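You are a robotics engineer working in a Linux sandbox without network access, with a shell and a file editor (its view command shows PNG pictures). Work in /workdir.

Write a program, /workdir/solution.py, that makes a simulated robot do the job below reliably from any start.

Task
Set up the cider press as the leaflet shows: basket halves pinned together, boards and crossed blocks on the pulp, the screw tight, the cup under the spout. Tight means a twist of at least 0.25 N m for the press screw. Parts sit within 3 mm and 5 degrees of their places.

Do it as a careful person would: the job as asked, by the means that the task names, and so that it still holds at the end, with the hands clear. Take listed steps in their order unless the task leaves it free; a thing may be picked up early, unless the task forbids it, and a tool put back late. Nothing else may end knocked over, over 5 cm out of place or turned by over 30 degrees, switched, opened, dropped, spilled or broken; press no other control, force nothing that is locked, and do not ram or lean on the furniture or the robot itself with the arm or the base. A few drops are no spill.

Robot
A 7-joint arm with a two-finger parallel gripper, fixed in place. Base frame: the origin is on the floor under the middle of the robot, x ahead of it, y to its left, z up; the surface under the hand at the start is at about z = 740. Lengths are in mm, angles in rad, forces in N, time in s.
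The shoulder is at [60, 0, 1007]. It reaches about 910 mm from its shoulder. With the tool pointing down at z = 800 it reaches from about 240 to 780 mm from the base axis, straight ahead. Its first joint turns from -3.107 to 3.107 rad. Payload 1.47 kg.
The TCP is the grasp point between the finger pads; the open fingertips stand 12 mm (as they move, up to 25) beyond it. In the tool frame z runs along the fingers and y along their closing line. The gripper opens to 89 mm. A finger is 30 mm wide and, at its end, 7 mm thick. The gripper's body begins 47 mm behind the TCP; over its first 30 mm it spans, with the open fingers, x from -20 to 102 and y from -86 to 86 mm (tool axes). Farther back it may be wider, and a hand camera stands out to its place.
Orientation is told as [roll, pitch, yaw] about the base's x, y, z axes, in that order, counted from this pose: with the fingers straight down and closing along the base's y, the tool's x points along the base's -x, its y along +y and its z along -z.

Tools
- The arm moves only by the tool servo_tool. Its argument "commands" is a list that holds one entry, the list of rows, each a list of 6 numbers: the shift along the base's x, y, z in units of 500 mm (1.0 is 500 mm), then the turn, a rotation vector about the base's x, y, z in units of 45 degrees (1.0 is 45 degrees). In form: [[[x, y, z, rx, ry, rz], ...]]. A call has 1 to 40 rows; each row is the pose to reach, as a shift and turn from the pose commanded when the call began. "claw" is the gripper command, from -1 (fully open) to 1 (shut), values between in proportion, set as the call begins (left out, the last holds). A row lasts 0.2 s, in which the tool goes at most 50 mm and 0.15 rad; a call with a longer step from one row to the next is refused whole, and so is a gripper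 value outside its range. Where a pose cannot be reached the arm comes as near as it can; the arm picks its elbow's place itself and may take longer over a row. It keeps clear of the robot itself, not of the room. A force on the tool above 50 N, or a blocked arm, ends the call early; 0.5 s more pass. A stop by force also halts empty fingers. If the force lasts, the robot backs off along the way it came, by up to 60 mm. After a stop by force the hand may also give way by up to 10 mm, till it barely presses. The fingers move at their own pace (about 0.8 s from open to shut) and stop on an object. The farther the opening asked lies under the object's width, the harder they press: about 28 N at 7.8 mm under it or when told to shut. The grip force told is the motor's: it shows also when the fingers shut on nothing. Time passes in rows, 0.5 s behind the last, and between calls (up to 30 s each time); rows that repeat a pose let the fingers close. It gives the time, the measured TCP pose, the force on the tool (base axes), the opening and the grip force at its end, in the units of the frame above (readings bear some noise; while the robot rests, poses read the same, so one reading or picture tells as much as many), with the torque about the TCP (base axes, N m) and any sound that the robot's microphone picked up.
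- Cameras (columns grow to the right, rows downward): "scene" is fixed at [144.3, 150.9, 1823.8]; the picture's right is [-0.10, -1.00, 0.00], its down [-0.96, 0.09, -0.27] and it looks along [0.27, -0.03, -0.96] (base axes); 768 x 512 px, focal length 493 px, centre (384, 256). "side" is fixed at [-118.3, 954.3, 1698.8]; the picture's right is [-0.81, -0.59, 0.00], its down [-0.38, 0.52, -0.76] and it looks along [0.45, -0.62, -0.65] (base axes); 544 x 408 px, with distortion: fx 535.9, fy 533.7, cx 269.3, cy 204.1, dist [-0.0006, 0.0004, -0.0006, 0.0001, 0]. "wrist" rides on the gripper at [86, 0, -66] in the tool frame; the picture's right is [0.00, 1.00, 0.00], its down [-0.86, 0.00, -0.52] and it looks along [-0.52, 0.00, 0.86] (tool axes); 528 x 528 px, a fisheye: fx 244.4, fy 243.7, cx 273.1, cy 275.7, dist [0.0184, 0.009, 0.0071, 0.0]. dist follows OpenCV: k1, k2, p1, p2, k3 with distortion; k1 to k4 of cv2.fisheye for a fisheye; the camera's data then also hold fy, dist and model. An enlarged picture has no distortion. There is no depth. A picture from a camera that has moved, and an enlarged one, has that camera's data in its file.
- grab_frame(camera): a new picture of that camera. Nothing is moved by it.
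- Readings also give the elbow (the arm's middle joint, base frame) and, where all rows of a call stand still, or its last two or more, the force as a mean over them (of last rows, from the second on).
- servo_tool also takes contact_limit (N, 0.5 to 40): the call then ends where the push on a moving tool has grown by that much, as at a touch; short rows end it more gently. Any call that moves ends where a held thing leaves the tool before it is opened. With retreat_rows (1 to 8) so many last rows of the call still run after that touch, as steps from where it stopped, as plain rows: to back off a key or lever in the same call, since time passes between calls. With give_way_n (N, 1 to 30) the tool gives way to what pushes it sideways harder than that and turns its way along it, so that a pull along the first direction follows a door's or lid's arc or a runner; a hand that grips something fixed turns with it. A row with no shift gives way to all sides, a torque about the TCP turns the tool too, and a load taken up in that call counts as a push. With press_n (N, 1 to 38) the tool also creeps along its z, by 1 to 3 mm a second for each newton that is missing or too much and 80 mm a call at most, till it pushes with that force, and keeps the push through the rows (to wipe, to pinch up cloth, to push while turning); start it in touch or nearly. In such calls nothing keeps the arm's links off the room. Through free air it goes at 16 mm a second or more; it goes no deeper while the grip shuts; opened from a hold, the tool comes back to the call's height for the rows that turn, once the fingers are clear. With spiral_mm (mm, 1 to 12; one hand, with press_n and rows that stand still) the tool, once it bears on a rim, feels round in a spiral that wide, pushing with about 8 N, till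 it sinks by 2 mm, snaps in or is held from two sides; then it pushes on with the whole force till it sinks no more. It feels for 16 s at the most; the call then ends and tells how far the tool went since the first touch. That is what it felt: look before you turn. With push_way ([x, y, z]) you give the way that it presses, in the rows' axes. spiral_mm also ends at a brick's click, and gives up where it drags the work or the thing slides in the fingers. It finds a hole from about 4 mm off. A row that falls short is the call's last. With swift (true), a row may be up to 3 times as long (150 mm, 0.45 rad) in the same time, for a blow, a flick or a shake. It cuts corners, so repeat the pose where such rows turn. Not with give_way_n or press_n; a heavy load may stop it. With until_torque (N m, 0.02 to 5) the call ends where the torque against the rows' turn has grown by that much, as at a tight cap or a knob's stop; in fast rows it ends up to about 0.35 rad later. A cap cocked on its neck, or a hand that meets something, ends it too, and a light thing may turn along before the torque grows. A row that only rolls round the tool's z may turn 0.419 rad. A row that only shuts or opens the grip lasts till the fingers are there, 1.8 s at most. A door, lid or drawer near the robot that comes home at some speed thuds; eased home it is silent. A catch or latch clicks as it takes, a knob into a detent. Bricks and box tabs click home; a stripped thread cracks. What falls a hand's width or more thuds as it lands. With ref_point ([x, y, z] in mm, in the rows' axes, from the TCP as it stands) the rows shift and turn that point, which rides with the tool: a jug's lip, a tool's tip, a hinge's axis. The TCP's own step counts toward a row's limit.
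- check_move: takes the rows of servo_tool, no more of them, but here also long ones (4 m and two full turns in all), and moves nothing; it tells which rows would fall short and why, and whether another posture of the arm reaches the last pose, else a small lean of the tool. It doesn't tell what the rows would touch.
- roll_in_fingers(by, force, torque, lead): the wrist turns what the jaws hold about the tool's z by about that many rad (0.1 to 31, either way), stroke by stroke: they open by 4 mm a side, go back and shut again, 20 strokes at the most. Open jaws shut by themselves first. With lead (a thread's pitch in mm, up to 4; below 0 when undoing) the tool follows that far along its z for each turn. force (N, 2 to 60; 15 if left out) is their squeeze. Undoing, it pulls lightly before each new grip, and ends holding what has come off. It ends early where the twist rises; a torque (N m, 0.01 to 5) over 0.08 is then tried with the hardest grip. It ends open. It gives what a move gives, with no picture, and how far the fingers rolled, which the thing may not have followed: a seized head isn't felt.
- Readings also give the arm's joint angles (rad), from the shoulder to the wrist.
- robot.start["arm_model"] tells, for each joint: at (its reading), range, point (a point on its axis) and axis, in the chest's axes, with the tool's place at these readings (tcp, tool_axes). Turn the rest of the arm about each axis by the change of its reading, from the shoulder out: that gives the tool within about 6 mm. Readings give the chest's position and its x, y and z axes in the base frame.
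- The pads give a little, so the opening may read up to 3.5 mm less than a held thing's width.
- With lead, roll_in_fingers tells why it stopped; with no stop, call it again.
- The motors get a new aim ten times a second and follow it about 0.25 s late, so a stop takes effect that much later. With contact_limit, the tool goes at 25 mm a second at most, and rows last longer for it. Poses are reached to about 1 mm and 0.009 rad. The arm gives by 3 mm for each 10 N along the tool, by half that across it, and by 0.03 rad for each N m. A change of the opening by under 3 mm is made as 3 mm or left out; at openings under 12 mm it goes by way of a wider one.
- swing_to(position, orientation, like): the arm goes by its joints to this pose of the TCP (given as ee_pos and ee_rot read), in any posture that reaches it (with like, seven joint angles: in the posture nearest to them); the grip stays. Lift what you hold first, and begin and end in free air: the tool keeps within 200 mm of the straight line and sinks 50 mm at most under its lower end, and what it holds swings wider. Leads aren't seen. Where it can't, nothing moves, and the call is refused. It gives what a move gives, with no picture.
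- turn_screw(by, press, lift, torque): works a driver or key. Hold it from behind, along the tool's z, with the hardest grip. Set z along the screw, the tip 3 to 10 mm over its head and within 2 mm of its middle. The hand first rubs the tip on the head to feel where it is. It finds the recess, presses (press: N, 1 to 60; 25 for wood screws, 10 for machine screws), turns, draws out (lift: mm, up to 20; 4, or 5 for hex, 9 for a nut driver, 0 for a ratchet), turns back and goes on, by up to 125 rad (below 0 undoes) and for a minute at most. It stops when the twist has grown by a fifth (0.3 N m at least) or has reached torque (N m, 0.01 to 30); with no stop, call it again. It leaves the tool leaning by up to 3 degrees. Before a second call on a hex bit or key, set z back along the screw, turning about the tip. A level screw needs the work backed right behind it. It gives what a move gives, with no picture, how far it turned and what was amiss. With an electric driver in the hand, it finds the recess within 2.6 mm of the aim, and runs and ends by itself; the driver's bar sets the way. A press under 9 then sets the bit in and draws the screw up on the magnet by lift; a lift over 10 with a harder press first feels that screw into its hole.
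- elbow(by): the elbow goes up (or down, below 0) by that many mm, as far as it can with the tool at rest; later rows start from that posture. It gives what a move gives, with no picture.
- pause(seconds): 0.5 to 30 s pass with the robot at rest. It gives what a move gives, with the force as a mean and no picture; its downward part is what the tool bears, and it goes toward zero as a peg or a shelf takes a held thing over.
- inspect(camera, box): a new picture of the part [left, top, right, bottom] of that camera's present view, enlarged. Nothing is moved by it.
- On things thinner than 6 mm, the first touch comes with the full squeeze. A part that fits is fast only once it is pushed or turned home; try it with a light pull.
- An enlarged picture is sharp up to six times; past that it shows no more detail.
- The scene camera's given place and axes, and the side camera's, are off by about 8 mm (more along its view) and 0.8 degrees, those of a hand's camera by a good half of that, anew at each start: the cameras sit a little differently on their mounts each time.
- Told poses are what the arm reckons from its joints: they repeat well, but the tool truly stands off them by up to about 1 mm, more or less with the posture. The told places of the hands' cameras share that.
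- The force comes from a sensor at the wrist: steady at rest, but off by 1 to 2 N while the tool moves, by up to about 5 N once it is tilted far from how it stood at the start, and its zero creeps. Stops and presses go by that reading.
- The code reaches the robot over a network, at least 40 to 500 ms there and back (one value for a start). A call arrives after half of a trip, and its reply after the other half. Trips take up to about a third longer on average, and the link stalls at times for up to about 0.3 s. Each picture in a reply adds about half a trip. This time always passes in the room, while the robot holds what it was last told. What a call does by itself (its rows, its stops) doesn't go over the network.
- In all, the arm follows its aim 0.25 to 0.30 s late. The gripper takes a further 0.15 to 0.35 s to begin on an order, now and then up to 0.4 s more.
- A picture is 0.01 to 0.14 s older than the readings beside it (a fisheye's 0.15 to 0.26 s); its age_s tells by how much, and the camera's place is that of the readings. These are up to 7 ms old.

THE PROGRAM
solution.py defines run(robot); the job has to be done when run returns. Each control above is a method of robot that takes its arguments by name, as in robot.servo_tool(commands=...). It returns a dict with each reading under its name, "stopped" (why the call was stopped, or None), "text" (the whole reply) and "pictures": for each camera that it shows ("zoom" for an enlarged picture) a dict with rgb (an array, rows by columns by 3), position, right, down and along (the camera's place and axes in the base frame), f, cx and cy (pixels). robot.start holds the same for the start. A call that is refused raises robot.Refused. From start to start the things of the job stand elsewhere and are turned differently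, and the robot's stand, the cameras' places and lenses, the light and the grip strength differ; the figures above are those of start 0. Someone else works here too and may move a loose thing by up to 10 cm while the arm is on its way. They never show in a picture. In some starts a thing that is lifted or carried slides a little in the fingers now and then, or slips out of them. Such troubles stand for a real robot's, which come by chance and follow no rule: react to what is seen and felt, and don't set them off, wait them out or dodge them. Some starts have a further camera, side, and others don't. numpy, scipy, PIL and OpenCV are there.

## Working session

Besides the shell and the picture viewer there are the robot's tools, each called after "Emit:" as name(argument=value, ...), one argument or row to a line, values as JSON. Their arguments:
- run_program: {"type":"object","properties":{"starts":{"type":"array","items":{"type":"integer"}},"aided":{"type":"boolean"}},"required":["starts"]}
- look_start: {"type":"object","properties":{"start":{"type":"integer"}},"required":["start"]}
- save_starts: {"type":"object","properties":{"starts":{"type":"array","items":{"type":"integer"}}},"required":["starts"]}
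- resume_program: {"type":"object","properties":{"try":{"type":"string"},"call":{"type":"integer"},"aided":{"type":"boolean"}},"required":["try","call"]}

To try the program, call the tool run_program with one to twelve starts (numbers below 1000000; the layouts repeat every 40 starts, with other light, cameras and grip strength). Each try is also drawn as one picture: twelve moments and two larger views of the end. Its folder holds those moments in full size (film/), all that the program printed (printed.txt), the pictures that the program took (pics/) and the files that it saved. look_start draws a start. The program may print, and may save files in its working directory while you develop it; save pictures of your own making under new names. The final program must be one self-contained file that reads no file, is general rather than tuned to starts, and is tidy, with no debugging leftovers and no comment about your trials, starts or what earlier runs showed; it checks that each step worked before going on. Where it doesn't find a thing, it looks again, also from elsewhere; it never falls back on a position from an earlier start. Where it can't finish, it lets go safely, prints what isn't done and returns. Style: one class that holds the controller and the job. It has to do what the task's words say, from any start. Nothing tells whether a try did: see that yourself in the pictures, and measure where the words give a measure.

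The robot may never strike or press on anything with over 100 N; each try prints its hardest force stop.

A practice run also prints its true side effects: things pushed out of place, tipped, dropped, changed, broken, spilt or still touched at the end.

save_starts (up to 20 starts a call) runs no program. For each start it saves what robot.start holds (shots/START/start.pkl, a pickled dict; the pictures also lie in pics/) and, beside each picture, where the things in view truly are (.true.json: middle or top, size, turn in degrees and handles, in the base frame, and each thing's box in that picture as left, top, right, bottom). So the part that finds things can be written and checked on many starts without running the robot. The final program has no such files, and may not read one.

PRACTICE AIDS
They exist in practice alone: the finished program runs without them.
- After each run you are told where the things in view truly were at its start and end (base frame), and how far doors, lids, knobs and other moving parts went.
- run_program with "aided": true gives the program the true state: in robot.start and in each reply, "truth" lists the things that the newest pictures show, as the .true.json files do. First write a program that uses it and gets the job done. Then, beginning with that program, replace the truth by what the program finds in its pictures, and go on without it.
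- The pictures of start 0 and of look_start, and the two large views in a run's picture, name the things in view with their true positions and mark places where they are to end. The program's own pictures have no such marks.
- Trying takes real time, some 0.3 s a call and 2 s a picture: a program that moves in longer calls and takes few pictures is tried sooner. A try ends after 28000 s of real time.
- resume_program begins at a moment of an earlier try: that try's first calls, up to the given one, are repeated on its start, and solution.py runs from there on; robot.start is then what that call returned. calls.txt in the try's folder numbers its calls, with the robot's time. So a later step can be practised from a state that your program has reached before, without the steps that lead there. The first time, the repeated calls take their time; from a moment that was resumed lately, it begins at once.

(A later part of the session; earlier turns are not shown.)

```bash
cd /workdir && wc -l src/* && ls dev runs | head -80
```

```text
   72 src/1_geo.py
  246 src/2_shapes.py
  256 src/3_vision.py
  112 src/4_parts.py
  745 src/5_job.py
 1431 total
dev:
base0.py
build.sh
cam.py
embed.py
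fix0.npy
hook.py
lib.py
log.sh
meas.py
montage.py
pfit.py
plansim.py
show.py
stats.py
truth.py
world.py
worlds.pkl

runs:
003_start0
004_start0
005_start0
006_start0
007_start0
008_start0
009_start0
010_start0
011_start0
012_start0
013_start0
014_start0
015_start0
016_start0
017_start0
018_start0
018_start5
019_start0
019_start1
019_start2
019_start5
```

```bash
cd /workdir && cat src/1_geo.py src/2_shapes.py
```

```text
"""Sets up the cider press: basket halves, pins, boards, crossed blocks, thrust disc, screw, cup.

Every thing is found by fitting a model of its edges to pictures of the hand camera. Poses are
4 x 4 matrices in the base frame, lengths are in mm and angles in rad.
"""
from functools import lru_cache
from itertools import combinations, permutations, product
from types import SimpleNamespace as Record

import cv2
import numpy as np
from numpy import pi, radians
from numpy.linalg import inv, norm
from scipy.ndimage import maximum_filter, maximum_filter1d
from scipy.spatial import ConvexHull
from scipy.spatial.transform import Rotation

BENCH_Z = 740.0
X, Y, Z = np.eye(3)


# ---------------------------------------------------------------- poses

def pose_of(rotation, position=(0, 0, 0)):
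    pose = np.eye(4)
    pose[:3, :3], pose[:3, 3] = rotation, position
    return pose


def shift(x=0.0, y=0.0, z=0.0):
    return pose_of(np.eye(3), (x, y, z))


def turn(vector):
    return pose_of(Rotation.from_rotvec(vector).as_matrix())


def twist(six):
    """The pose that a shift (first three) and a rotation vector (last three) lead to."""
    return shift(*six[:3]) @ turn(six[3:])


def untwist(pose):
    return np.r_[pose[:3, 3], Rotation.from_matrix(pose[:3, :3]).as_rotvec()]


def apply(pose, points):
    return np.asarray(points, float) @ pose[:3, :3].T + pose[:3, 3]


def between(a, b, share):
    """The pose that lies that share of the way from a to b."""
    return a @ twist(share * untwist(inv(a) @ b))


def apart(a, b):
    """Distance and angle between two poses."""
    six = untwist(inv(a) @ b)
    return norm(six[:3]), norm(six[3:])


def unit(vectors):
    return vectors / (norm(vectors, axis=-1, keepdims=True) + 1e-12)


def ramp(value, zero, one):
    return np.clip((value - zero) / (one - zero), 0, 1)


TOOL_DOWN = turn(pi * Y)
CAMERA_MOUNT = shift(86.48, 0, -67.16) @ turn(-0.5435 * Y) @ turn(pi / 2 * Z)


# ---------------------------------------------------------------- models of the things
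# A shape has edges (point, direction, change of colour from left to right), convex solids,
# round shafts (their outline depends on the view) and skin (point, colour).

WOOD, RED, BLACK, PALE, NOT_WOOD = range(5)
ANY, DARKER, BRIGHTER = (0, 0, 0), (-0.6, -0.6, -0.6), (0.6, 0.6, 0.6)
LESS_RED, LESS_WARM = (-1, 1, 0), (-1, 0, 1)


def shape(edges=(), solids=(), shafts=(), skin=()):
    return Record(edges=np.reshape(edges, (-1, 9)), solids=list(solids),
                  shafts=np.reshape(shafts, (-1, 7)), skin=np.reshape(skin, (-1, 4)))


def points_of(form):
    return np.vstack([form.edges[:, :3], form.shafts[:, :6].reshape(-1, 3)])


def joined(*shapes):
    return shape(np.vstack([s.edges for s in shapes]), [b for s in shapes for b in s.solids],
                 np.vstack([s.shafts for s in shapes]), np.vstack([s.skin for s in shapes]))


def moved(pose, form):
    rotation, e, s = pose[:3, :3], form.edges, form.shafts
    return shape(np.c_[apply(pose, e[:, :3]), e[:, 3:6] @ rotation.T, e[:, 6:]],
                 [planes @ inv(pose) for planes in form.solids],
                 np.c_[apply(pose, s[:, :3]), apply(pose, s[:, 3:6]), s[:, 6]],
                 np.c_[apply(pose, form.skin[:, :3]), form.skin[:, 3]])


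def stroke(a, b, change=ANY, step=3.0):
    a, b = np.array(a, float), np.array(b, float)
    count = max(2, int(norm(b - a) / step))
    points = a + np.linspace(0, 1, count + 2)[1:-1, None] * (b - a)
    return shape(np.c_[points, np.tile(np.r_[unit(b - a), change], (count, 1))])


def rim(radius, count, start=0.0, end=2 * pi):
    angles = start + (end - start) * (np.arange(count) + 0.5) / count
    return radius * np.c_[np.cos(angles), np.sin(angles)]


def arc(radius, z, change=ANY, start=0.0, end=2 * pi):
    count = int(np.clip(radius * (end - start) / 3, 14, 90))
    x, y = rim(1, count, start, end).T
    return shape(np.c_[radius * x, radius * y, z + 0 * x, -y, x, 0 * x, np.tile(change, (count, 1))])


def oblong(x0, x1, y0, y1):
    return np.array([[x0, y0], [x1, y0], [x1, y1], [x0, y1]], float)


def paint(outline, z, colour):
    return shape(skin=[[x, y, z, colour] for x, y in outline])


def hull(points):
    """The convex solid around the points, as planes that are negative inside."""
    return shape(solids=[np.unique(ConvexHull(points).equations.round(6), axis=0)])


def solid(outline, z0, z1):
    return hull([[x, y, z] for x, y in outline for z in (z0, z1)])


def box(x0, x1, y0, y1, z0, z1, colour=None, step=3.0):
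    corners = oblong(x0, x1, y0, y1)
    pieces = [solid(corners, z0, z1)]
    for a, b in zip(corners, np.roll(corners, -1, axis=0)):
        pieces += [stroke([*a, z], [*b, z], step=step) for z in (z0, z1)]
        pieces.append(stroke([*a, z0], [*a, z1], step=2 * step))
    if colour is not None:
        low, size = np.array([x0, y0, z0]), np.array([x1 - x0, y1 - y0, z1 - z0])
        shares = [np.r_[0, np.linspace(0, 1, int(np.clip(s / 12, 1, 6)) + 2)[1:-1], 1] for s in size]
        pieces.append(shape(skin=[[*(low + size * p), colour] for p in product(*shares)
                                  if np.isin(p, (0, 1)).sum() == 1]))
    return joined(*pieces)


def rounded(x0, x1, y0, y1, z0, z1, radius):
    """A box with rounded edges, which show only where they form its outline."""
    corners = np.array(list(product(*[(a + radius, b - radius) for a, b in ((x0, x1), (y0, y1), (z0, z1))])))
    shafts = [[*a, *b, radius] for a, b in combinations(corners, 2) if np.sum(a != b) == 1]
    directions = unit(np.array(list(product((-1, 0, 1), repeat=3))))
    return joined(hull(np.vstack([corner + radius * directions for corner in corners])), shape(shafts=shafts))


def drum(radius, z0, z1):
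    return joined(solid(rim(radius, 20), z0, z1), arc(radius, z0), arc(radius, z1),
                  shape(shafts=[0, 0, z0, 0, 0, z1, radius]))


def around(form, angles):
    return joined(*[moved(turn(a * Z), form) for a in angles])


def stand_shape():
    """Origin on the bench under the nut, x toward the spout."""
    base = oblong(-109, 169, -109, 109)
    fin = joined(stroke([0.9, 12, 169], [0.9, 34, 169], DARKER), stroke([-0.9, 34, 169], [-0.9, 12, 169], DARKER))
    return joined(
        *[stroke([*a, 15], [*b, 15], LESS_WARM, 12) for a, b in zip(base, np.roll(base, -1, axis=0))],
        solid(oblong(-110, 170, -110, 110), 0, 15), paint(oblong(110, 155, -80, 80), 15, WOOD),
        moved(shift(135), joined(arc(32, 17, DARKER), arc(29.7, 17, BRIGHTER), paint(rim(31, 12), 17, PALE))),
        arc(102, 96.5, LESS_RED, 0.2, 2 * pi - 0.2), arc(98.6, 96.5, BRIGHTER, 0.2, 2 * pi - 0.2),
        solid(rim(102, 24), 76, 84), paint(rim(88, 24), 84, RED),
        around(solid(oblong(99, 101.5, -13, 13), 80, 96), np.arange(1, 24) * pi / 12),
        solid(oblong(100, 122, -13, 13), 77, 91), paint(oblong(106, 116, -5, 5), 91, RED),
        stroke([104, -12, 91], [122, -12, 91]), stroke([104, 12, 91], [122, 12, 91]),
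        around(solid(oblong(80, 112, -12, 12), 15, 74), radians([45, 135, 225, 315])),
        solid(rim(59, 20), 80, 160), paint(rim(42, 10), 160, WOOD),
        arc(10.5, 169, DARKER), arc(7.1, 169, BRIGHTER), around(fin, (0, pi)))


def basket_shape():
    """Origin under the axis of the whole basket, x toward the middle of this half."""
    staves = around(box(62.3, 71.8, -7.5, 7.5, 0, 109.6, WOOD, 4), (np.arange(10) - 4.5) * STAVE_PITCH)
    eye = joined(drum(6.6, 85, 97.8), arc(3.6, 97.8, BRIGHTER), paint(rim(5, 3), 98, BLACK))
    return joined(staves, *[moved(shift(x, y), eye) for x, y, _ in EYES])


def pin_shape():
    """Origin under the middle of the plate, y along the plate."""
    prong = joined(solid(rim(2.5, 8), -25, 0), shape(shafts=[0, 0, -23, 0, 0, 0, 2.5]))
    return joined(box(-5.8, 5.8, -17.7, 17.7, 0.5, 5.8, step=2), rounded(-5.9, 5.9, -12.8, 12.8, 5.7, 30.2, 2.6),
                  paint(oblong(-3, 3, -9, 9), 30.2, BLACK),
                  moved(shift(0, 12), prong), moved(shift(0, -12), prong))


def rack_shape():
    return joined(box(-90, 90, -35, 35, 0, 40, WOOD, 7), moved(shift(60), arc(6.8, 40, BRIGHTER)),
                  shape(skin=[60, 0, 40, BLACK]), paint(oblong(-102, 102, -47, 47), 0, NOT_WOOD))


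def board_shape():
    """Origin under the press's axis, x toward the round edge."""
    reach = np.arccos(2 / 59.7)
    edges = [piece for z in (0, 12.3) for piece in
             (arc(59.7, z, ANY, -reach, reach), stroke([2, 13, z], [2, 59, z]), stroke([2, -59, z], [2, -13, z]))]
    outline = np.vstack([rim(59.7, 16, -reach, reach), [[2, 59.6], [2, -59.6]]])
    return joined(*edges, arc(11.7, 12.3, ANY, -1.3, 1.3), solid(outline, 0, 12.3),
                  box(23.2, 36.8, -39.8, 39.8, 12.3, 26.2, WOOD), paint(rim(52, 10, -1.4, 1.4), 12.3, WOOD),
                  paint(oblong(10, 14, -30, 30), 12.3, WOOD), paint(rim(68, 8, -1.5, 1.5), 0, NOT_WOOD),
                  paint(oblong(-8, -6, -30, 30), 0, NOT_WOOD))


def block_shape():
    return joined(box(-10.7, 10.7, -41.8, 41.8, 0, 20, WOOD),
                  paint(np.vstack([oblong(-18, 18, -20, 20), oblong(-4, 4, -50, 50)]), 0, NOT_WOOD))


def disc_shape():
    return joined(drum(41.5, 0, 6), drum(15.8, 6, 18), arc(7.1, 18, BRIGHTER), paint(rim(30, 12), 6, RED),
                  paint(rim(11.5, 4), 18, RED), paint(rim(50, 10), 0, NOT_WOOD))


def cup_shape():
    wall = around(solid(oblong(25, 27.6, -4.8, 4.8), 0, 52), np.arange(18) * pi / 9)
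    return joined(wall, solid(rim(27, 12), 0, 4), arc(27.9, 0), arc(27.9, 52.3, DARKER), arc(24.8, 52.3, BRIGHTER),
                  shape(shafts=[0, 0, 0, 0, 0, 52, 27.9]), paint(rim(26.4, 12), 52.3, PALE))


def screw_shape():
    """Origin at the tip, z toward the knob, x toward a lobe."""
    angles = np.linspace(0, 2 * pi, 61)
    lobes = (26.9 + 1.9 * np.cos(6 * angles))[:, None] * np.c_[np.cos(angles), np.sin(angles)]
    outline = [shape([*(a + b) / 2, z, *unit(b - a), 0, *ANY])
               for z in (109.3, 120.4) for a, b in zip(lobes, lobes[1:])]
    return joined(*outline, solid(rim(25.5, 18), 109, 121), drum(13, 94.3, 106.1), solid(rim(5.3, 10), 0, 94),
                  shape(shafts=[[0, 0, 5, 0, 0, 72, 5.2], [0, 0, 74, 0, 0, 94, 5.85]]), arc(3.4, 0),
                  paint(rim(18, 6), 122, BLACK), paint(lobes[:60:5], 115, BLACK), paint(rim(20, 6), 108, BLACK))


def bench_shape():
    """Origin at the front corner by the wall, x away from the robot, y along the front edge."""
    seams = [stroke([x + side, 500 + 480 * side, 0], [x + side, 500 - 480 * side, 0], BRIGHTER, 30)
             for x in (135, 270, 405, 541) for side in (-1.0, 1.0)]
    return joined(*seams, stroke([0, 1000, 0], [0, 0, 0], ANY, 14), stroke([0, 0, 0], [670, 0, 0], BRIGHTER, 10))


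def leaflet_shape():
    """Origin under the right end of the printed face's foot, x away from the reader."""
    face = joined(stroke([0, 0, 0], [300, 0, 0], DARKER, 8), stroke([0, 420, 0], [0, 0, 0], DARKER, 8),
                  stroke([300, 420, 0], [0, 420, 0], DARKER, 16),
                  paint([(x, y) for x in (5, 60, 120) for y in (5, 415)] + [(5, 100), (5, 210), (5, 320)], 0, PALE))
    return joined(moved(turn(-pi / 3 * Y), face),
                  hull([[x, y, z] for x, z in ((0, 0), (154, 266), (230, 0)) for y in (0, 420)]))


def fingertip(gap):
    """How far the fingertips stand beyond the TCP at that opening."""
    return np.sqrt(55 ** 2 - (gap / 2 - 8.93) ** 2) - 30.04


@lru_cache(maxsize=None)
def hand_shape(gap):
    """Solids of the hand at that opening, with points on them, in the tool frame."""
    tip, half = fingertip(gap), gap / 2
    finger = [(-15, 15, half, half + 7, tip - 11, tip, 5), (-15, 15, half, half + 11, tip - 40, tip - 11, 7),
              (-13, 13, half + 2, half + 20, tip - 52, tip - 40, 9), (-13, 13, half + 2, half + 34, -60, tip - 52, 10),
              (-13, 13, 30, 51 + 0.4 * gap, -100, -50, 14)]
    boxes = finger + [(x0, x1, -y1, -y0, z0, z1, step) for x0, x1, y0, y1, z0, z1, step in finger]
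    boxes += [(-21, 21, -47, 47, -80, -47, 12), (-39, 39, -50, 50, -150, -80, 17)]
    unseen = [(-58, -39, -22, 22, -140, -95, 17), (70, 104, -16, 16, -92, -60, 12), (39, 80, -6, 6, -135, -85, 14)]
    hand = joined(*[solid(oblong(*b[:4]), *b[4:6]) for b in boxes])
    hand.corners = [np.array(list(product(b[:2], b[2:4], b[4:6]))) for b in boxes]
    points = []
    for *sides, step in boxes + unseen:
        low, high = np.reshape(sides, (3, 2)).T
        grid = np.array(list(product(*[np.linspace(a, b, int((b - a) / step) + 2) for a, b in zip(low, high)])))
        points.append(grid[(np.isclose(grid, low) | np.isclose(grid, high)).any(axis=1)])
    hand.points = np.vstack(points)
    hand.margins = 8 * ramp(hand.points[:, 2], -10, -80)
    return hand


def depth_outside(points, solids):
    """How far each point lies outside the nearest solid, at least; negative inside."""
    starts = np.cumsum([0] + [len(s) for s in solids[:-1]])
    planes = np.vstack(solids).astype(np.float32)
    heights = planes[:, :3] @ points.T.astype(np.float32) + planes[:, 3:]
    return np.maximum.reduceat(heights, starts).min(axis=0)


def hidden(points, eye, solids):
    """Which points the solids hide from the eye."""
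    if not solids or not len(points):
        return np.zeros(len(points), bool)
    starts = np.cumsum([0] + [len(s) for s in solids[:-1]])
    planes = np.vstack(solids)
    here = planes[:, :3] @ points.T + planes[:, 3:] + 0.4
    rise = (planes[:, :3] @ eye + planes[:, 3] + 0.4)[:, None] - here + 1e-9
    crossing = -here / rise
    enters = np.maximum.reduceat(np.where(rise < 0, crossing, 0), starts)
    leaves = np.minimum.reduceat(np.where(rise < 0, 1, crossing), starts)
    return (np.maximum(enters, 0) < np.minimum(leaves, 1)).any(axis=0)


STAVE_PITCH = radians(17.66)
EYES = [(12.1, -83, 98), (12.1, 83, 98)]
SHAPES = {"stand": stand_shape(), "basket half": basket_shape(), "pin": pin_shape(), "rack": rack_shape(),
          "board": board_shape(), "block": block_shape(), "disc": disc_shape(), "cup": cup_shape(),
          "screw": screw_shape(), "bench": bench_shape(), "leaflet": leaflet_shape()}
```

```bash
cd /workdir && cat src/3_vision.py src/4_parts.py
```

```text
# ---------------------------------------------------------------- seeing

ON_SURFACE = np.array([30, 30, 0.02, 5e-5, 5e-5, 0.5])
AT_JOINT = np.array([5, 5, 0.02, 5e-5, 5e-5, 0.003])
IN_FINGERS = np.array([0.7, 0.3, 10, 0.01, 0.1, 0.01])


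def view_of(picture, correction=np.eye(4)):
    axes = Rotation.from_matrix(np.array([picture[k] for k in ("right", "down", "along")]).T).as_matrix()
    told = pose_of(axes, picture["position"])
    rgb = picture["rgb"].astype(np.float32)
    logs = np.log(cv2.GaussianBlur(rgb, (0, 0), 0.7) + 5)
    tones = np.dstack([logs[..., 1], logs[..., 0] - logs[..., 2], logs[..., 0] - logs[..., 1]])
    return Record(told=told, pose=told @ correction, focal=np.array([picture["f"], picture.get("fy", picture["f"])]),
                  centre=np.array([picture["cx"], picture["cy"]]), size=np.array(rgb.shape[1::-1]),
                  fisheye=picture["dist"] if picture.get("model") == "fisheye" else None,
                  image=np.sqrt(rgb + 10), blurred={}, tones=tones, grey=grey_of(tones),
                  hand=[], hand_corners=[])


def grey_of(tones):
    """Brightness, warmth and redness of the plain grey things in a picture."""
    flat = tones[::4, ::4].reshape(-1, 3)
    flat = flat[(flat[:, 0] > 3.8) & (flat[:, 0] < 5.05) & (flat[:, 1] < 0.15) & (flat[:, 1] > -0.45)]
    return np.median(flat, axis=0) if len(flat) > 200 else np.array([4.6, -0.08, -0.03])


def project(view, points):
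    local = (points - view.pose[:3, 3]) @ view.pose[:3, :3]
    if view.fisheye is None:
        return local[..., :2] / np.maximum(local[..., 2:], 1e-3) * view.focal + view.centre
    angle = np.arctan2(norm(local[..., :2], axis=-1), local[..., 2])
    radius = angle * np.polyval([*view.fisheye[::-1], 1], angle ** 2)
    return unit(local[..., :2]) * radius[..., None] * view.focal + view.centre


def in_picture(view, pixels):
    inside = ((pixels > 3) & (pixels < view.size - 4)).all(axis=-1)
    return inside if view.fisheye is None else inside & (norm(pixels - view.centre, axis=-1) < 1.1 * view.focal[0])


def sample(image, pixels):
    pixels = np.clip(pixels, -9, 9999).astype(np.float32)
    return cv2.remap(image, pixels[..., 0], pixels[..., 1], cv2.INTER_LINEAR, borderMode=cv2.BORDER_REPLICATE)


def blurred(view, step):
    """The picture, smoothed for sampling at steps of so many pixels."""
    level = max(1, round(step / 0.6))
    if level not in view.blurred:
        view.blurred[level] = cv2.GaussianBlur(view.image, (0, 0), 0.3 + 0.5 * level)
    return view.blurred[level]


def colours(view, pixels):
    """How well the pixels match each colour class, from 0 to 1."""
    bright, warm, red = np.moveaxis(sample(view.tones, pixels) - view.grey.astype(np.float32), -1, 0)
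    warm = ramp(warm, 0.17, 0.33)
    wood = warm * ramp(red, 0.75, 0.55)
    return np.stack([wood, ramp(red, 0.3, 0.55), ramp(bright, -0.05, -0.35) * (1 - warm / 2),
                     ramp(bright, 0.1, 0.35), 1 - warm])


def outline_of(form, eye):
    """The shape's edges, with the flanks of its round shafts as seen from the eye."""
    pieces = [form.edges]
    for *ends, radius in form.shafts:
        a, b = np.reshape(ends, (2, 3))
        axis = unit(b - a)
        toward = (eye - a) - ((eye - a) @ axis) * axis
        lean = min(radius / norm(toward), 0.99)
        for side in (-1, 1):
            offset = radius * (lean * unit(toward) + side * np.sqrt(1 - lean ** 2) * np.cross(axis, unit(toward)))
            pieces.append(stroke(a + offset, b + offset, step=min(3, norm(b - a) / 8)).edges)
    return np.vstack(pieces)


def visible_edges(view, form, pose, others):
    """The edges that this view can show, in the shape's own frame."""
    eye = view.pose[:3, 3]
    own_eye = apply(inv(pose), eye)
    edges = outline_of(form, own_eye)
    edges = edges[norm(np.cross(edges[:, 3:6], unit(own_eye - edges[:, :3])), axis=1) > 0.2]
    edges = edges[in_picture(view, project(view, apply(pose, edges[:, :3])))]
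    edges = edges[~hidden(edges[:, :3], own_eye, form.solids)]
    return edges[~hidden(apply(pose, edges[:, :3]), eye, view.hand + others)]


def scan(view, edges, pose, reach):
    """Measures the contrast in the picture across each edge, out to the reach on either side."""
    points = apply(pose, edges[:, :3])
    pixels = project(view, points)
    slopes = (project(view, points[:, None] + 0.1 * np.eye(3)) - pixels[:, None]) / 0.1
    along = unit(np.einsum("nk,nkj->nj", edges[:, 3:6] @ pose[:3, :3].T, slopes))
    across = along[:, ::-1] * [-1, 1]
    normals = np.einsum("nkj,nj->nk", slopes, across)
    scale = norm(normals, axis=1)
    pixel = 1 / np.median(scale)
    step = max(pixel / 2, reach / 50, 0.12)
    count = max(int(reach / step), 4)
    offsets = step * np.arange(-count - 1, count + 2)
    line = pixels[:, None] + (offsets * scale[:, None])[..., None] * across[:, None]
    image = blurred(view, step / pixel)
    profile = sum(sample(image, line + k * step / pixel * along[:, None]) for k in (-3, 0, 3)) / 3
    change = profile[:, 2:] - profile[:, :-2]
    wanted = np.maximum(np.einsum("nkc,nc->nk", change, edges[:, 6:]), 0)
    contrast = np.where(edges[:, 6:].any(axis=1)[:, None], wanted, norm(change, axis=2))
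    return Record(points=points, normals=unit(normals), offsets=offsets[1:-1], step=step, contrast=contrast)


def nearest_edges(scanned):
    """The offset of the likeliest edge in each scan, and the weight that it deserves."""
    contrast, offsets = scanned.contrast, scanned.offsets
    middle = contrast[:, 1:-1]
    peaks = middle * ((middle >= contrast[:, 2:]) & (middle >= contrast[:, :-2]))
    best = (np.sqrt(peaks) * np.exp(-(offsets[1:-1] / offsets[-1]) ** 2)).argmax(axis=1)
    rows = np.arange(len(best))
    left, top, right = (contrast[rows, best + k] for k in range(3))
    fine = np.clip((left - right) / np.minimum(left - 2 * top + right, -1e-6), -1, 1) * scanned.step / 2
    return offsets[best + 1] + fine, ramp(peaks[rows, best], 0.1, 0.45)


def leverage(scanned, frame):
    """How each edge moves across itself when its shape is twisted in that frame."""
    normals = scanned.normals @ frame[:3, :3]
    return np.c_[normals, np.cross(apply(inv(frame), scanned.points), normals)]


def solve(rows, offsets, weights, play, drift, tolerance):
    """Robust least squares; play holds each unknown near zero, counted from the drift so far."""
    step = np.zeros(len(play))
    for _ in range(6):
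        trust = weights / (1 + ((offsets - rows @ step) / tolerance) ** 2)
        step = np.linalg.solve(rows.T @ (rows * trust[:, None]) + np.diag(1 / play ** 2),
                               rows.T @ (trust * offsets) - drift / play ** 2)
    return step


def best_twist(scans, frame, play, reach):
    """Tries a grid of twists along the three loosest directions for the best match of edges."""
    rows = [leverage(s, frame) for s in scans]
    lever = np.sqrt((np.vstack(rows) ** 2).mean(axis=0)) + 1e-6
    span = np.minimum(2 * play, reach * np.r_[1, 1, 1, 0.5 / lever[3:]])
    loose = np.argsort(-span * lever)[:3]
    grid = np.zeros((13 ** 3, 6))
    grid[:, loose] = np.array(list(product(np.linspace(-1, 1, 13), repeat=3))) * span[loose]
    merit = 0
    for scanned, row in zip(scans, rows):
        strength = scanned.contrast / (scanned.contrast + 0.35)
        strength = maximum_filter1d(strength, 2 * int(reach / 12 / scanned.step) + 1, axis=1)
        columns = np.rint(grid @ row.T / scanned.step).astype(int) + strength.shape[1] // 2
        merit = merit + strength[np.arange(len(row)), np.clip(columns, 0, strength.shape[1] - 1)].sum(axis=1)
    return grid[np.argmax(merit * (1 - 0.02 * ((grid / span) ** 2).sum(axis=1)))]


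def fit(form, pose, views, others=(), play=ON_SURFACE, reach=6.0, frame=None):
    """Moves a shape until its edges lie on those in the pictures.

    play tells how freely it may shift along and turn about the axes of frame (level and through
    its middle, if not given). The result's quality, from 0 to 1, tells how well edges and colours match.
    """
    others = list(others)
    if frame is None:
        frame = shift(*apply(pose, form.edges[:, :3].mean(axis=0)))
    start, drift = inv(frame) @ pose, np.zeros(6)
    for stage, width in enumerate((1.6 * reach, max(reach / 3, 1.5), max(reach / 6, 1.5), 1.2, 1.0)):
        if stage < 2:
            seen = [(view, visible_edges(view, form, pose, others)) for view in views]
            seen = [(view, edges) for view, edges in seen if len(edges)]
            if sum(len(edges) for _, edges in seen) < 16:
                return Record(pose=pose, quality=0.0, edges=0.0, colour=0.0, alone=0.0, count=0)
        scans = [scan(view, edges, pose, width) for view, edges in seen]
        if stage == 0:
            drift += best_twist(scans, frame, play, reach)
        else:
            offsets, weights = np.hstack([nearest_edges(s) for s in scans])
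            rows = np.vstack([leverage(s, frame) for s in scans])
            tolerance = scans[0].offsets[-1] / 3
            drift += solve(rows, offsets, weights, play, drift, tolerance)
        pose = frame @ twist(drift) @ start
    edges = np.mean(weights * (np.abs(offsets) < 1.7 * tolerance))
    colour, alone = colour_match(form, pose, views, others)
    return Record(pose=pose, quality=edges * colour, edges=edges, colour=colour, alone=alone, count=len(weights))


def colour_match(form, pose, views, others):
    """How well a shape has its colours, and how free of wood it is round about, each from 0 to 1."""
    placed, matches = moved(pose, form), []
    for view in views:
        skin = placed.skin[in_picture(view, project(view, placed.skin[:, :3]))]
        skin = skin[~hidden(skin[:, :3], view.pose[:3, 3], placed.solids + view.hand + others)]
        if len(skin):
            found = colours(view, project(view, skin[None, :, :3]))[:, 0]
            matches += zip(skin[:, 3] == NOT_WOOD, found[skin[:, 3].astype(int), np.arange(len(skin))])
    own, halo = ([match for outer, match in matches if outer == wanted] for wanted in (False, True))
    return np.mean(own) if own else 0.7, np.mean(halo) if halo else 1.0


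def sightings(form, view, middle, half, yaws=(0, 2 * pi), cell=2.5, count=6):
    """Poses on the bench, in a square about the middle, where the shape's top matches the picture."""
    above = np.array([0, 0, 1e5])
    edges = outline_of(form, above)
    edges = edges[(np.abs(edges[:, 5]) < 0.7) & ~hidden(edges[:, :3] + [0, 0, 0.2], above, form.solids)]
    tops = np.lexsort((-edges[:, 2], *np.rint(edges[:, :2]).T))
    edges = edges[tops[np.r_[True, np.diff(np.rint(edges[tops, :2]), axis=0).any(axis=1)]]]
    edges = edges[np.random.default_rng(0).permutation(len(edges))[:110]]
    skin = form.skin[~hidden(form.skin[:, :3], above, form.solids)]
    radius = norm(np.vstack([edges[:, :2], skin[:, :2]]), axis=1).max()
    border, size = int(radius / cell) + 2, 2 * int(half / cell) + 1
    steps = cell * (np.arange(size + 2 * border) - border - size // 2)
    ground = np.dstack(np.meshgrid(middle[0] + steps, middle[1] + steps))
    pixel = norm(view.pose[:3, 3] - [*middle[:2], BENCH_Z]) / view.focal[0]
    free = np.ones(view.size[::-1], np.float32)
    for corners in view.hand_corners:
        cv2.fillConvexPoly(free, cv2.convexHull(project(view, corners).astype(np.int32)), 0)

    @lru_cache(maxsize=None)
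    def layer(z):
        pixels = project(view, np.dstack([ground, np.full(ground.shape[:2], BENCH_Z + z)]))
        shown = (in_picture(view, pixels) * sample(free, pixels)).astype(np.float32)
        plan = sample(blurred(view, 0.5 * cell / pixel), pixels)
        return [cv2.Sobel(plan, cv2.CV_32F, *d) / 8 * shown[..., None] for d in ((1, 0), (0, 1))], \
            colours(view, pixels) * shown

    @lru_cache(maxsize=None)
    def strength(z, sector, change):
        (dx, dy), _ = layer(z)
        across, along = (np.sin(a) * dx - np.cos(a) * dy for a in (sector * pi / 8, (sector + 4) * pi / 8))
        contrast = across @ np.float32(change) if any(change) else norm(across, axis=2)
        contrast = np.maximum(contrast - 0.7 * norm(along, axis=2), 0)
        return cv2.blur(contrast / (contrast + 0.25), (2, 2)).astype(np.float32)

    def summed(maps, points):
        total = np.zeros((size, size), np.float32)
        for chart, (x, y) in zip(maps, np.rint(points[:, :2] / cell).astype(int) + border):
            total += chart[y:y + size, x:x + size]
        return total / len(points)

    level = lambda z: 6 * round(z / 6)
    best, best_yaw = np.zeros((size, size), np.float32), np.zeros((size, size))
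    for yaw in np.arange(*yaws, 1.5 * cell / min(radius, 120)):
        turned = moved(turn(yaw * Z), shape(edges, skin=skin))
        sectors = np.rint(np.arctan2(turned.edges[:, 4], turned.edges[:, 3]) * 8 / pi).astype(int)
        merit = summed([strength(level(e[2]), s % (16 if e[6:].any() else 8), tuple(e[6:]))
                        for e, s in zip(edges, sectors)], turned.edges)
        for group in (skin[:, 3] == NOT_WOOD, skin[:, 3] != NOT_WOOD):
            if group.any():
                merit *= 0.2 + summed([layer(level(z))[1][int(c)] for *_, z, c in skin[group]], turned.skin[group])
        best_yaw[merit > best] = yaw
        best = np.maximum(best, merit)
    rows, columns = np.nonzero((best == maximum_filter(best, int(20 / cell))) & (best > 0.4 * best.max()))
    order = np.argsort(-best[rows, columns])[:count]
    return [shift(*ground[r + border, c + border], BENCH_Z) @ turn(best_yaw[r, c] * Z)
            for r, c in zip(rows[order], columns[order])]


# ---------------------------------------------------------------- the parts, their grips and their places

def pinches(point, heading, width, floor=None, leans=(0, 15, 30, 45), cost=0.0, plays=(10, 6)):
    """Grips about a point, closing across the heading and leaning about their closing line.

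    The fingertips go down to the floor height, or 12 mm past the point where none is given.
    """
    grips = []
    for flip, lean, play in product((0, pi), radians(sorted({*leans, *(-a for a in leans)})), plays):
        depth = 12 if floor is None else (point[2] - floor - 15 * abs(np.sin(lean))) / np.cos(lean)
        tool = shift(*point) @ turn((heading + flip) * Z) @ turn(lean * Y) @ TOOL_DOWN
        grips.append(Record(tool=tool @ shift(z=depth - fingertip(width)), width=width, opening=width + play,
                            cost=cost + abs(lean) + abs(10 - play) / 5))
    return grips


def grips_of(thing):
    """Ways to take a thing, as tool poses in its own frame."""
    kind, headings = thing.kind, np.arange(6) * pi / 6
    if kind == "basket half":
        options = [pinches([66.7 * np.cos(a), 66.7 * np.sin(a), 100], a + pi / 2, 13, 84, (0, 15, 30, 40, 50),
                           0.6 * abs(a), (11, 16)) for a in np.arange(-4, 5) * STAVE_PITCH]
    elif kind == "pin":
        options = [pinches([0, 0, 21], pi / 2, 12, 15.5, (0, 10, 20, 30, 40))]
    elif kind == "board":
        options = [pinches([30, y, 20], pi / 2, 14, 13.7, cost=abs(y) / 30) for y in (0, -15, 15)]
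        options.append(pinches([30, 0, 21], 0, 80, 14.5, cost=2.0, plays=[9]))
    elif kind == "block":
        options = [pinches([0, y, 11], pi / 2, 22, 2.5, cost=abs(y) / 20) for y in (0, -12, 12, -24, 24)]
        options.append(pinches([0, 0, 12], 0, 84, 4, cost=2.5, plays=[5]))
    elif kind == "disc":
        options = [pinches([0, 0, 14], a, 32, 7.5, (0, 15, 30), plays=[10]) for a in headings]
    elif kind == "cup":
        options = [pinches([0, 0, 40], a, 56, leans=(0, 15, 30), plays=[10]) for a in headings]
        options += [pinches([24 * np.cos(a), 24 * np.sin(a), 44], a + pi / 2, 8, 32, (0, 20), 1.0, [11])
                    for a in np.arange(12) * pi / 6]
    elif upright(thing.pose):
        options = [pinches([0, 0, 115], a, 56, plays=[12]) for a in headings]
    else:
        level = np.arctan2(*thing.pose[2, 1::-1])
        options = [pinches([0, 0, 114.5], level, 56, leans=range(0, 91, 10), plays=(12, 7)),
                   pinches([0, 0, 72], level, 11, leans=range(70, 121, 10), plays=[14])]
    return [grip for option in options for grip in option]


def upright(pose):
    return pose[2, 2] > 0.95


def lift_of(thing):
    return 60 if upright(thing.pose) and thing.kind in ("pin", "screw") else 35


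def place(x, y, z, yaw=0.0):
    return Record(pose=shift(x, y, z) @ turn(yaw * Z), thing=None, tries=0)


def spins(count):
    return [turn(2 * pi * k / count * Z) for k in range(count)]


def displacement(thing, pose):
    """How far the thing's points lie from where they would be at that pose, at the most."""
    points = points_of(SHAPES[thing.kind])
    if thing.kind == "screw":
        points = points * Z
    return norm(apply(pose, points) - apply(thing.pose, points), axis=1).max()


PARTS = {"rack": 1, "basket half": 2, "board": 2, "disc": 1, "cup": 1, "block": 4, "pin": 2, "screw": 1}
ROUND = ("disc", "cup")
MIDDLES = {kind: points_of(SHAPES[kind]).mean(axis=0) for kind in PARTS}
# For each kind: into how many turns it looks the same, and the offsets from its place by which it comes in.
SYMMETRY = {"basket half": 1, "pin": 2, "board": 1, "block": 2, "disc": 12, "screw": 12, "cup": 12, "rack": 1}
WAY_IN = {"basket half": [(0, 0, 128), (0, 0, 22)], "pin": [(0, 0, 52)],
          "board": [(0, 0, 58), (0, 0, 38)], "block": [(0, 0, 45), (0, 0, 12)], "disc": [(0, 0, 40), (0, 0, 12)],
          "screw": [(0, 0, 98), (0, 0, 82)], "cup": [(22, 0, 70), (22, 0, 4), (0, 0, 4)]}
SEARCH = np.array([(0, 0, 0), (0, 0, 0), (1.5, 0, 0), (-0.8, 1.3, 0), (-0.8, -1.3, 0)])
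PIN_LEAN = radians(14)
LYING_SCREW = shift(z=6.1) @ turn(radians(78.7) * Y)


def leaflet_steps():
    """The places of the parts in the stand's frame, in the leaflet's order."""
    return [("basket half", [place(-0.2, 0, 84), place(0.2, 0, 84, pi)]),
            ("pin", [place(0, y, 182, pi / 2) for y in (-83, 83)]),
            ("board", [place(0.6, 0, 159), place(-0.6, 0, 159, pi)]),
            ("block", [place(0, y, 185, pi / 2) for y in (-26, 26)]),
            ("block", [place(x, 0, 205) for x in (-26, 26)]),
            ("disc", [place(0, 0, 225)]),
            ("screw", [place(0, 0, 167)]),
            ("cup", [place(135, 0, 16)])]


def obstacle(form, pose):
    """A shape's solids where it stands, with a ball around them."""
    points = points_of(form)
    middle = (points.min(axis=0) + points.max(axis=0)) / 2
    return Record(solids=[planes @ inv(pose) for planes in form.solids], middle=apply(pose, middle),
                  radius=norm(points - middle, axis=1).max() + 12)


def paced(poses, step):
    """Poses along a chain, at most a step apart, closer together toward both ends."""
    lengths = [max(way / step, angle / min(0.14, step / 150)) for way, angle in map(apart, poses, poses[1:])]
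    marks = np.cumsum([0, *lengths]) + 1e-9 * np.arange(len(poses))
    shares = np.linspace(0, 1, int(1.5 * marks[-1]) + 2)[1:]
    at = np.interp(marks[-1] * (shares - np.sin(2 * pi * shares) / (4 * pi)), marks, np.arange(len(poses)))
    first = np.minimum(at.astype(int), len(poses) - 2)
    return [between(poses[k], poses[k + 1], share) for k, share in zip(first, at - first)]
```

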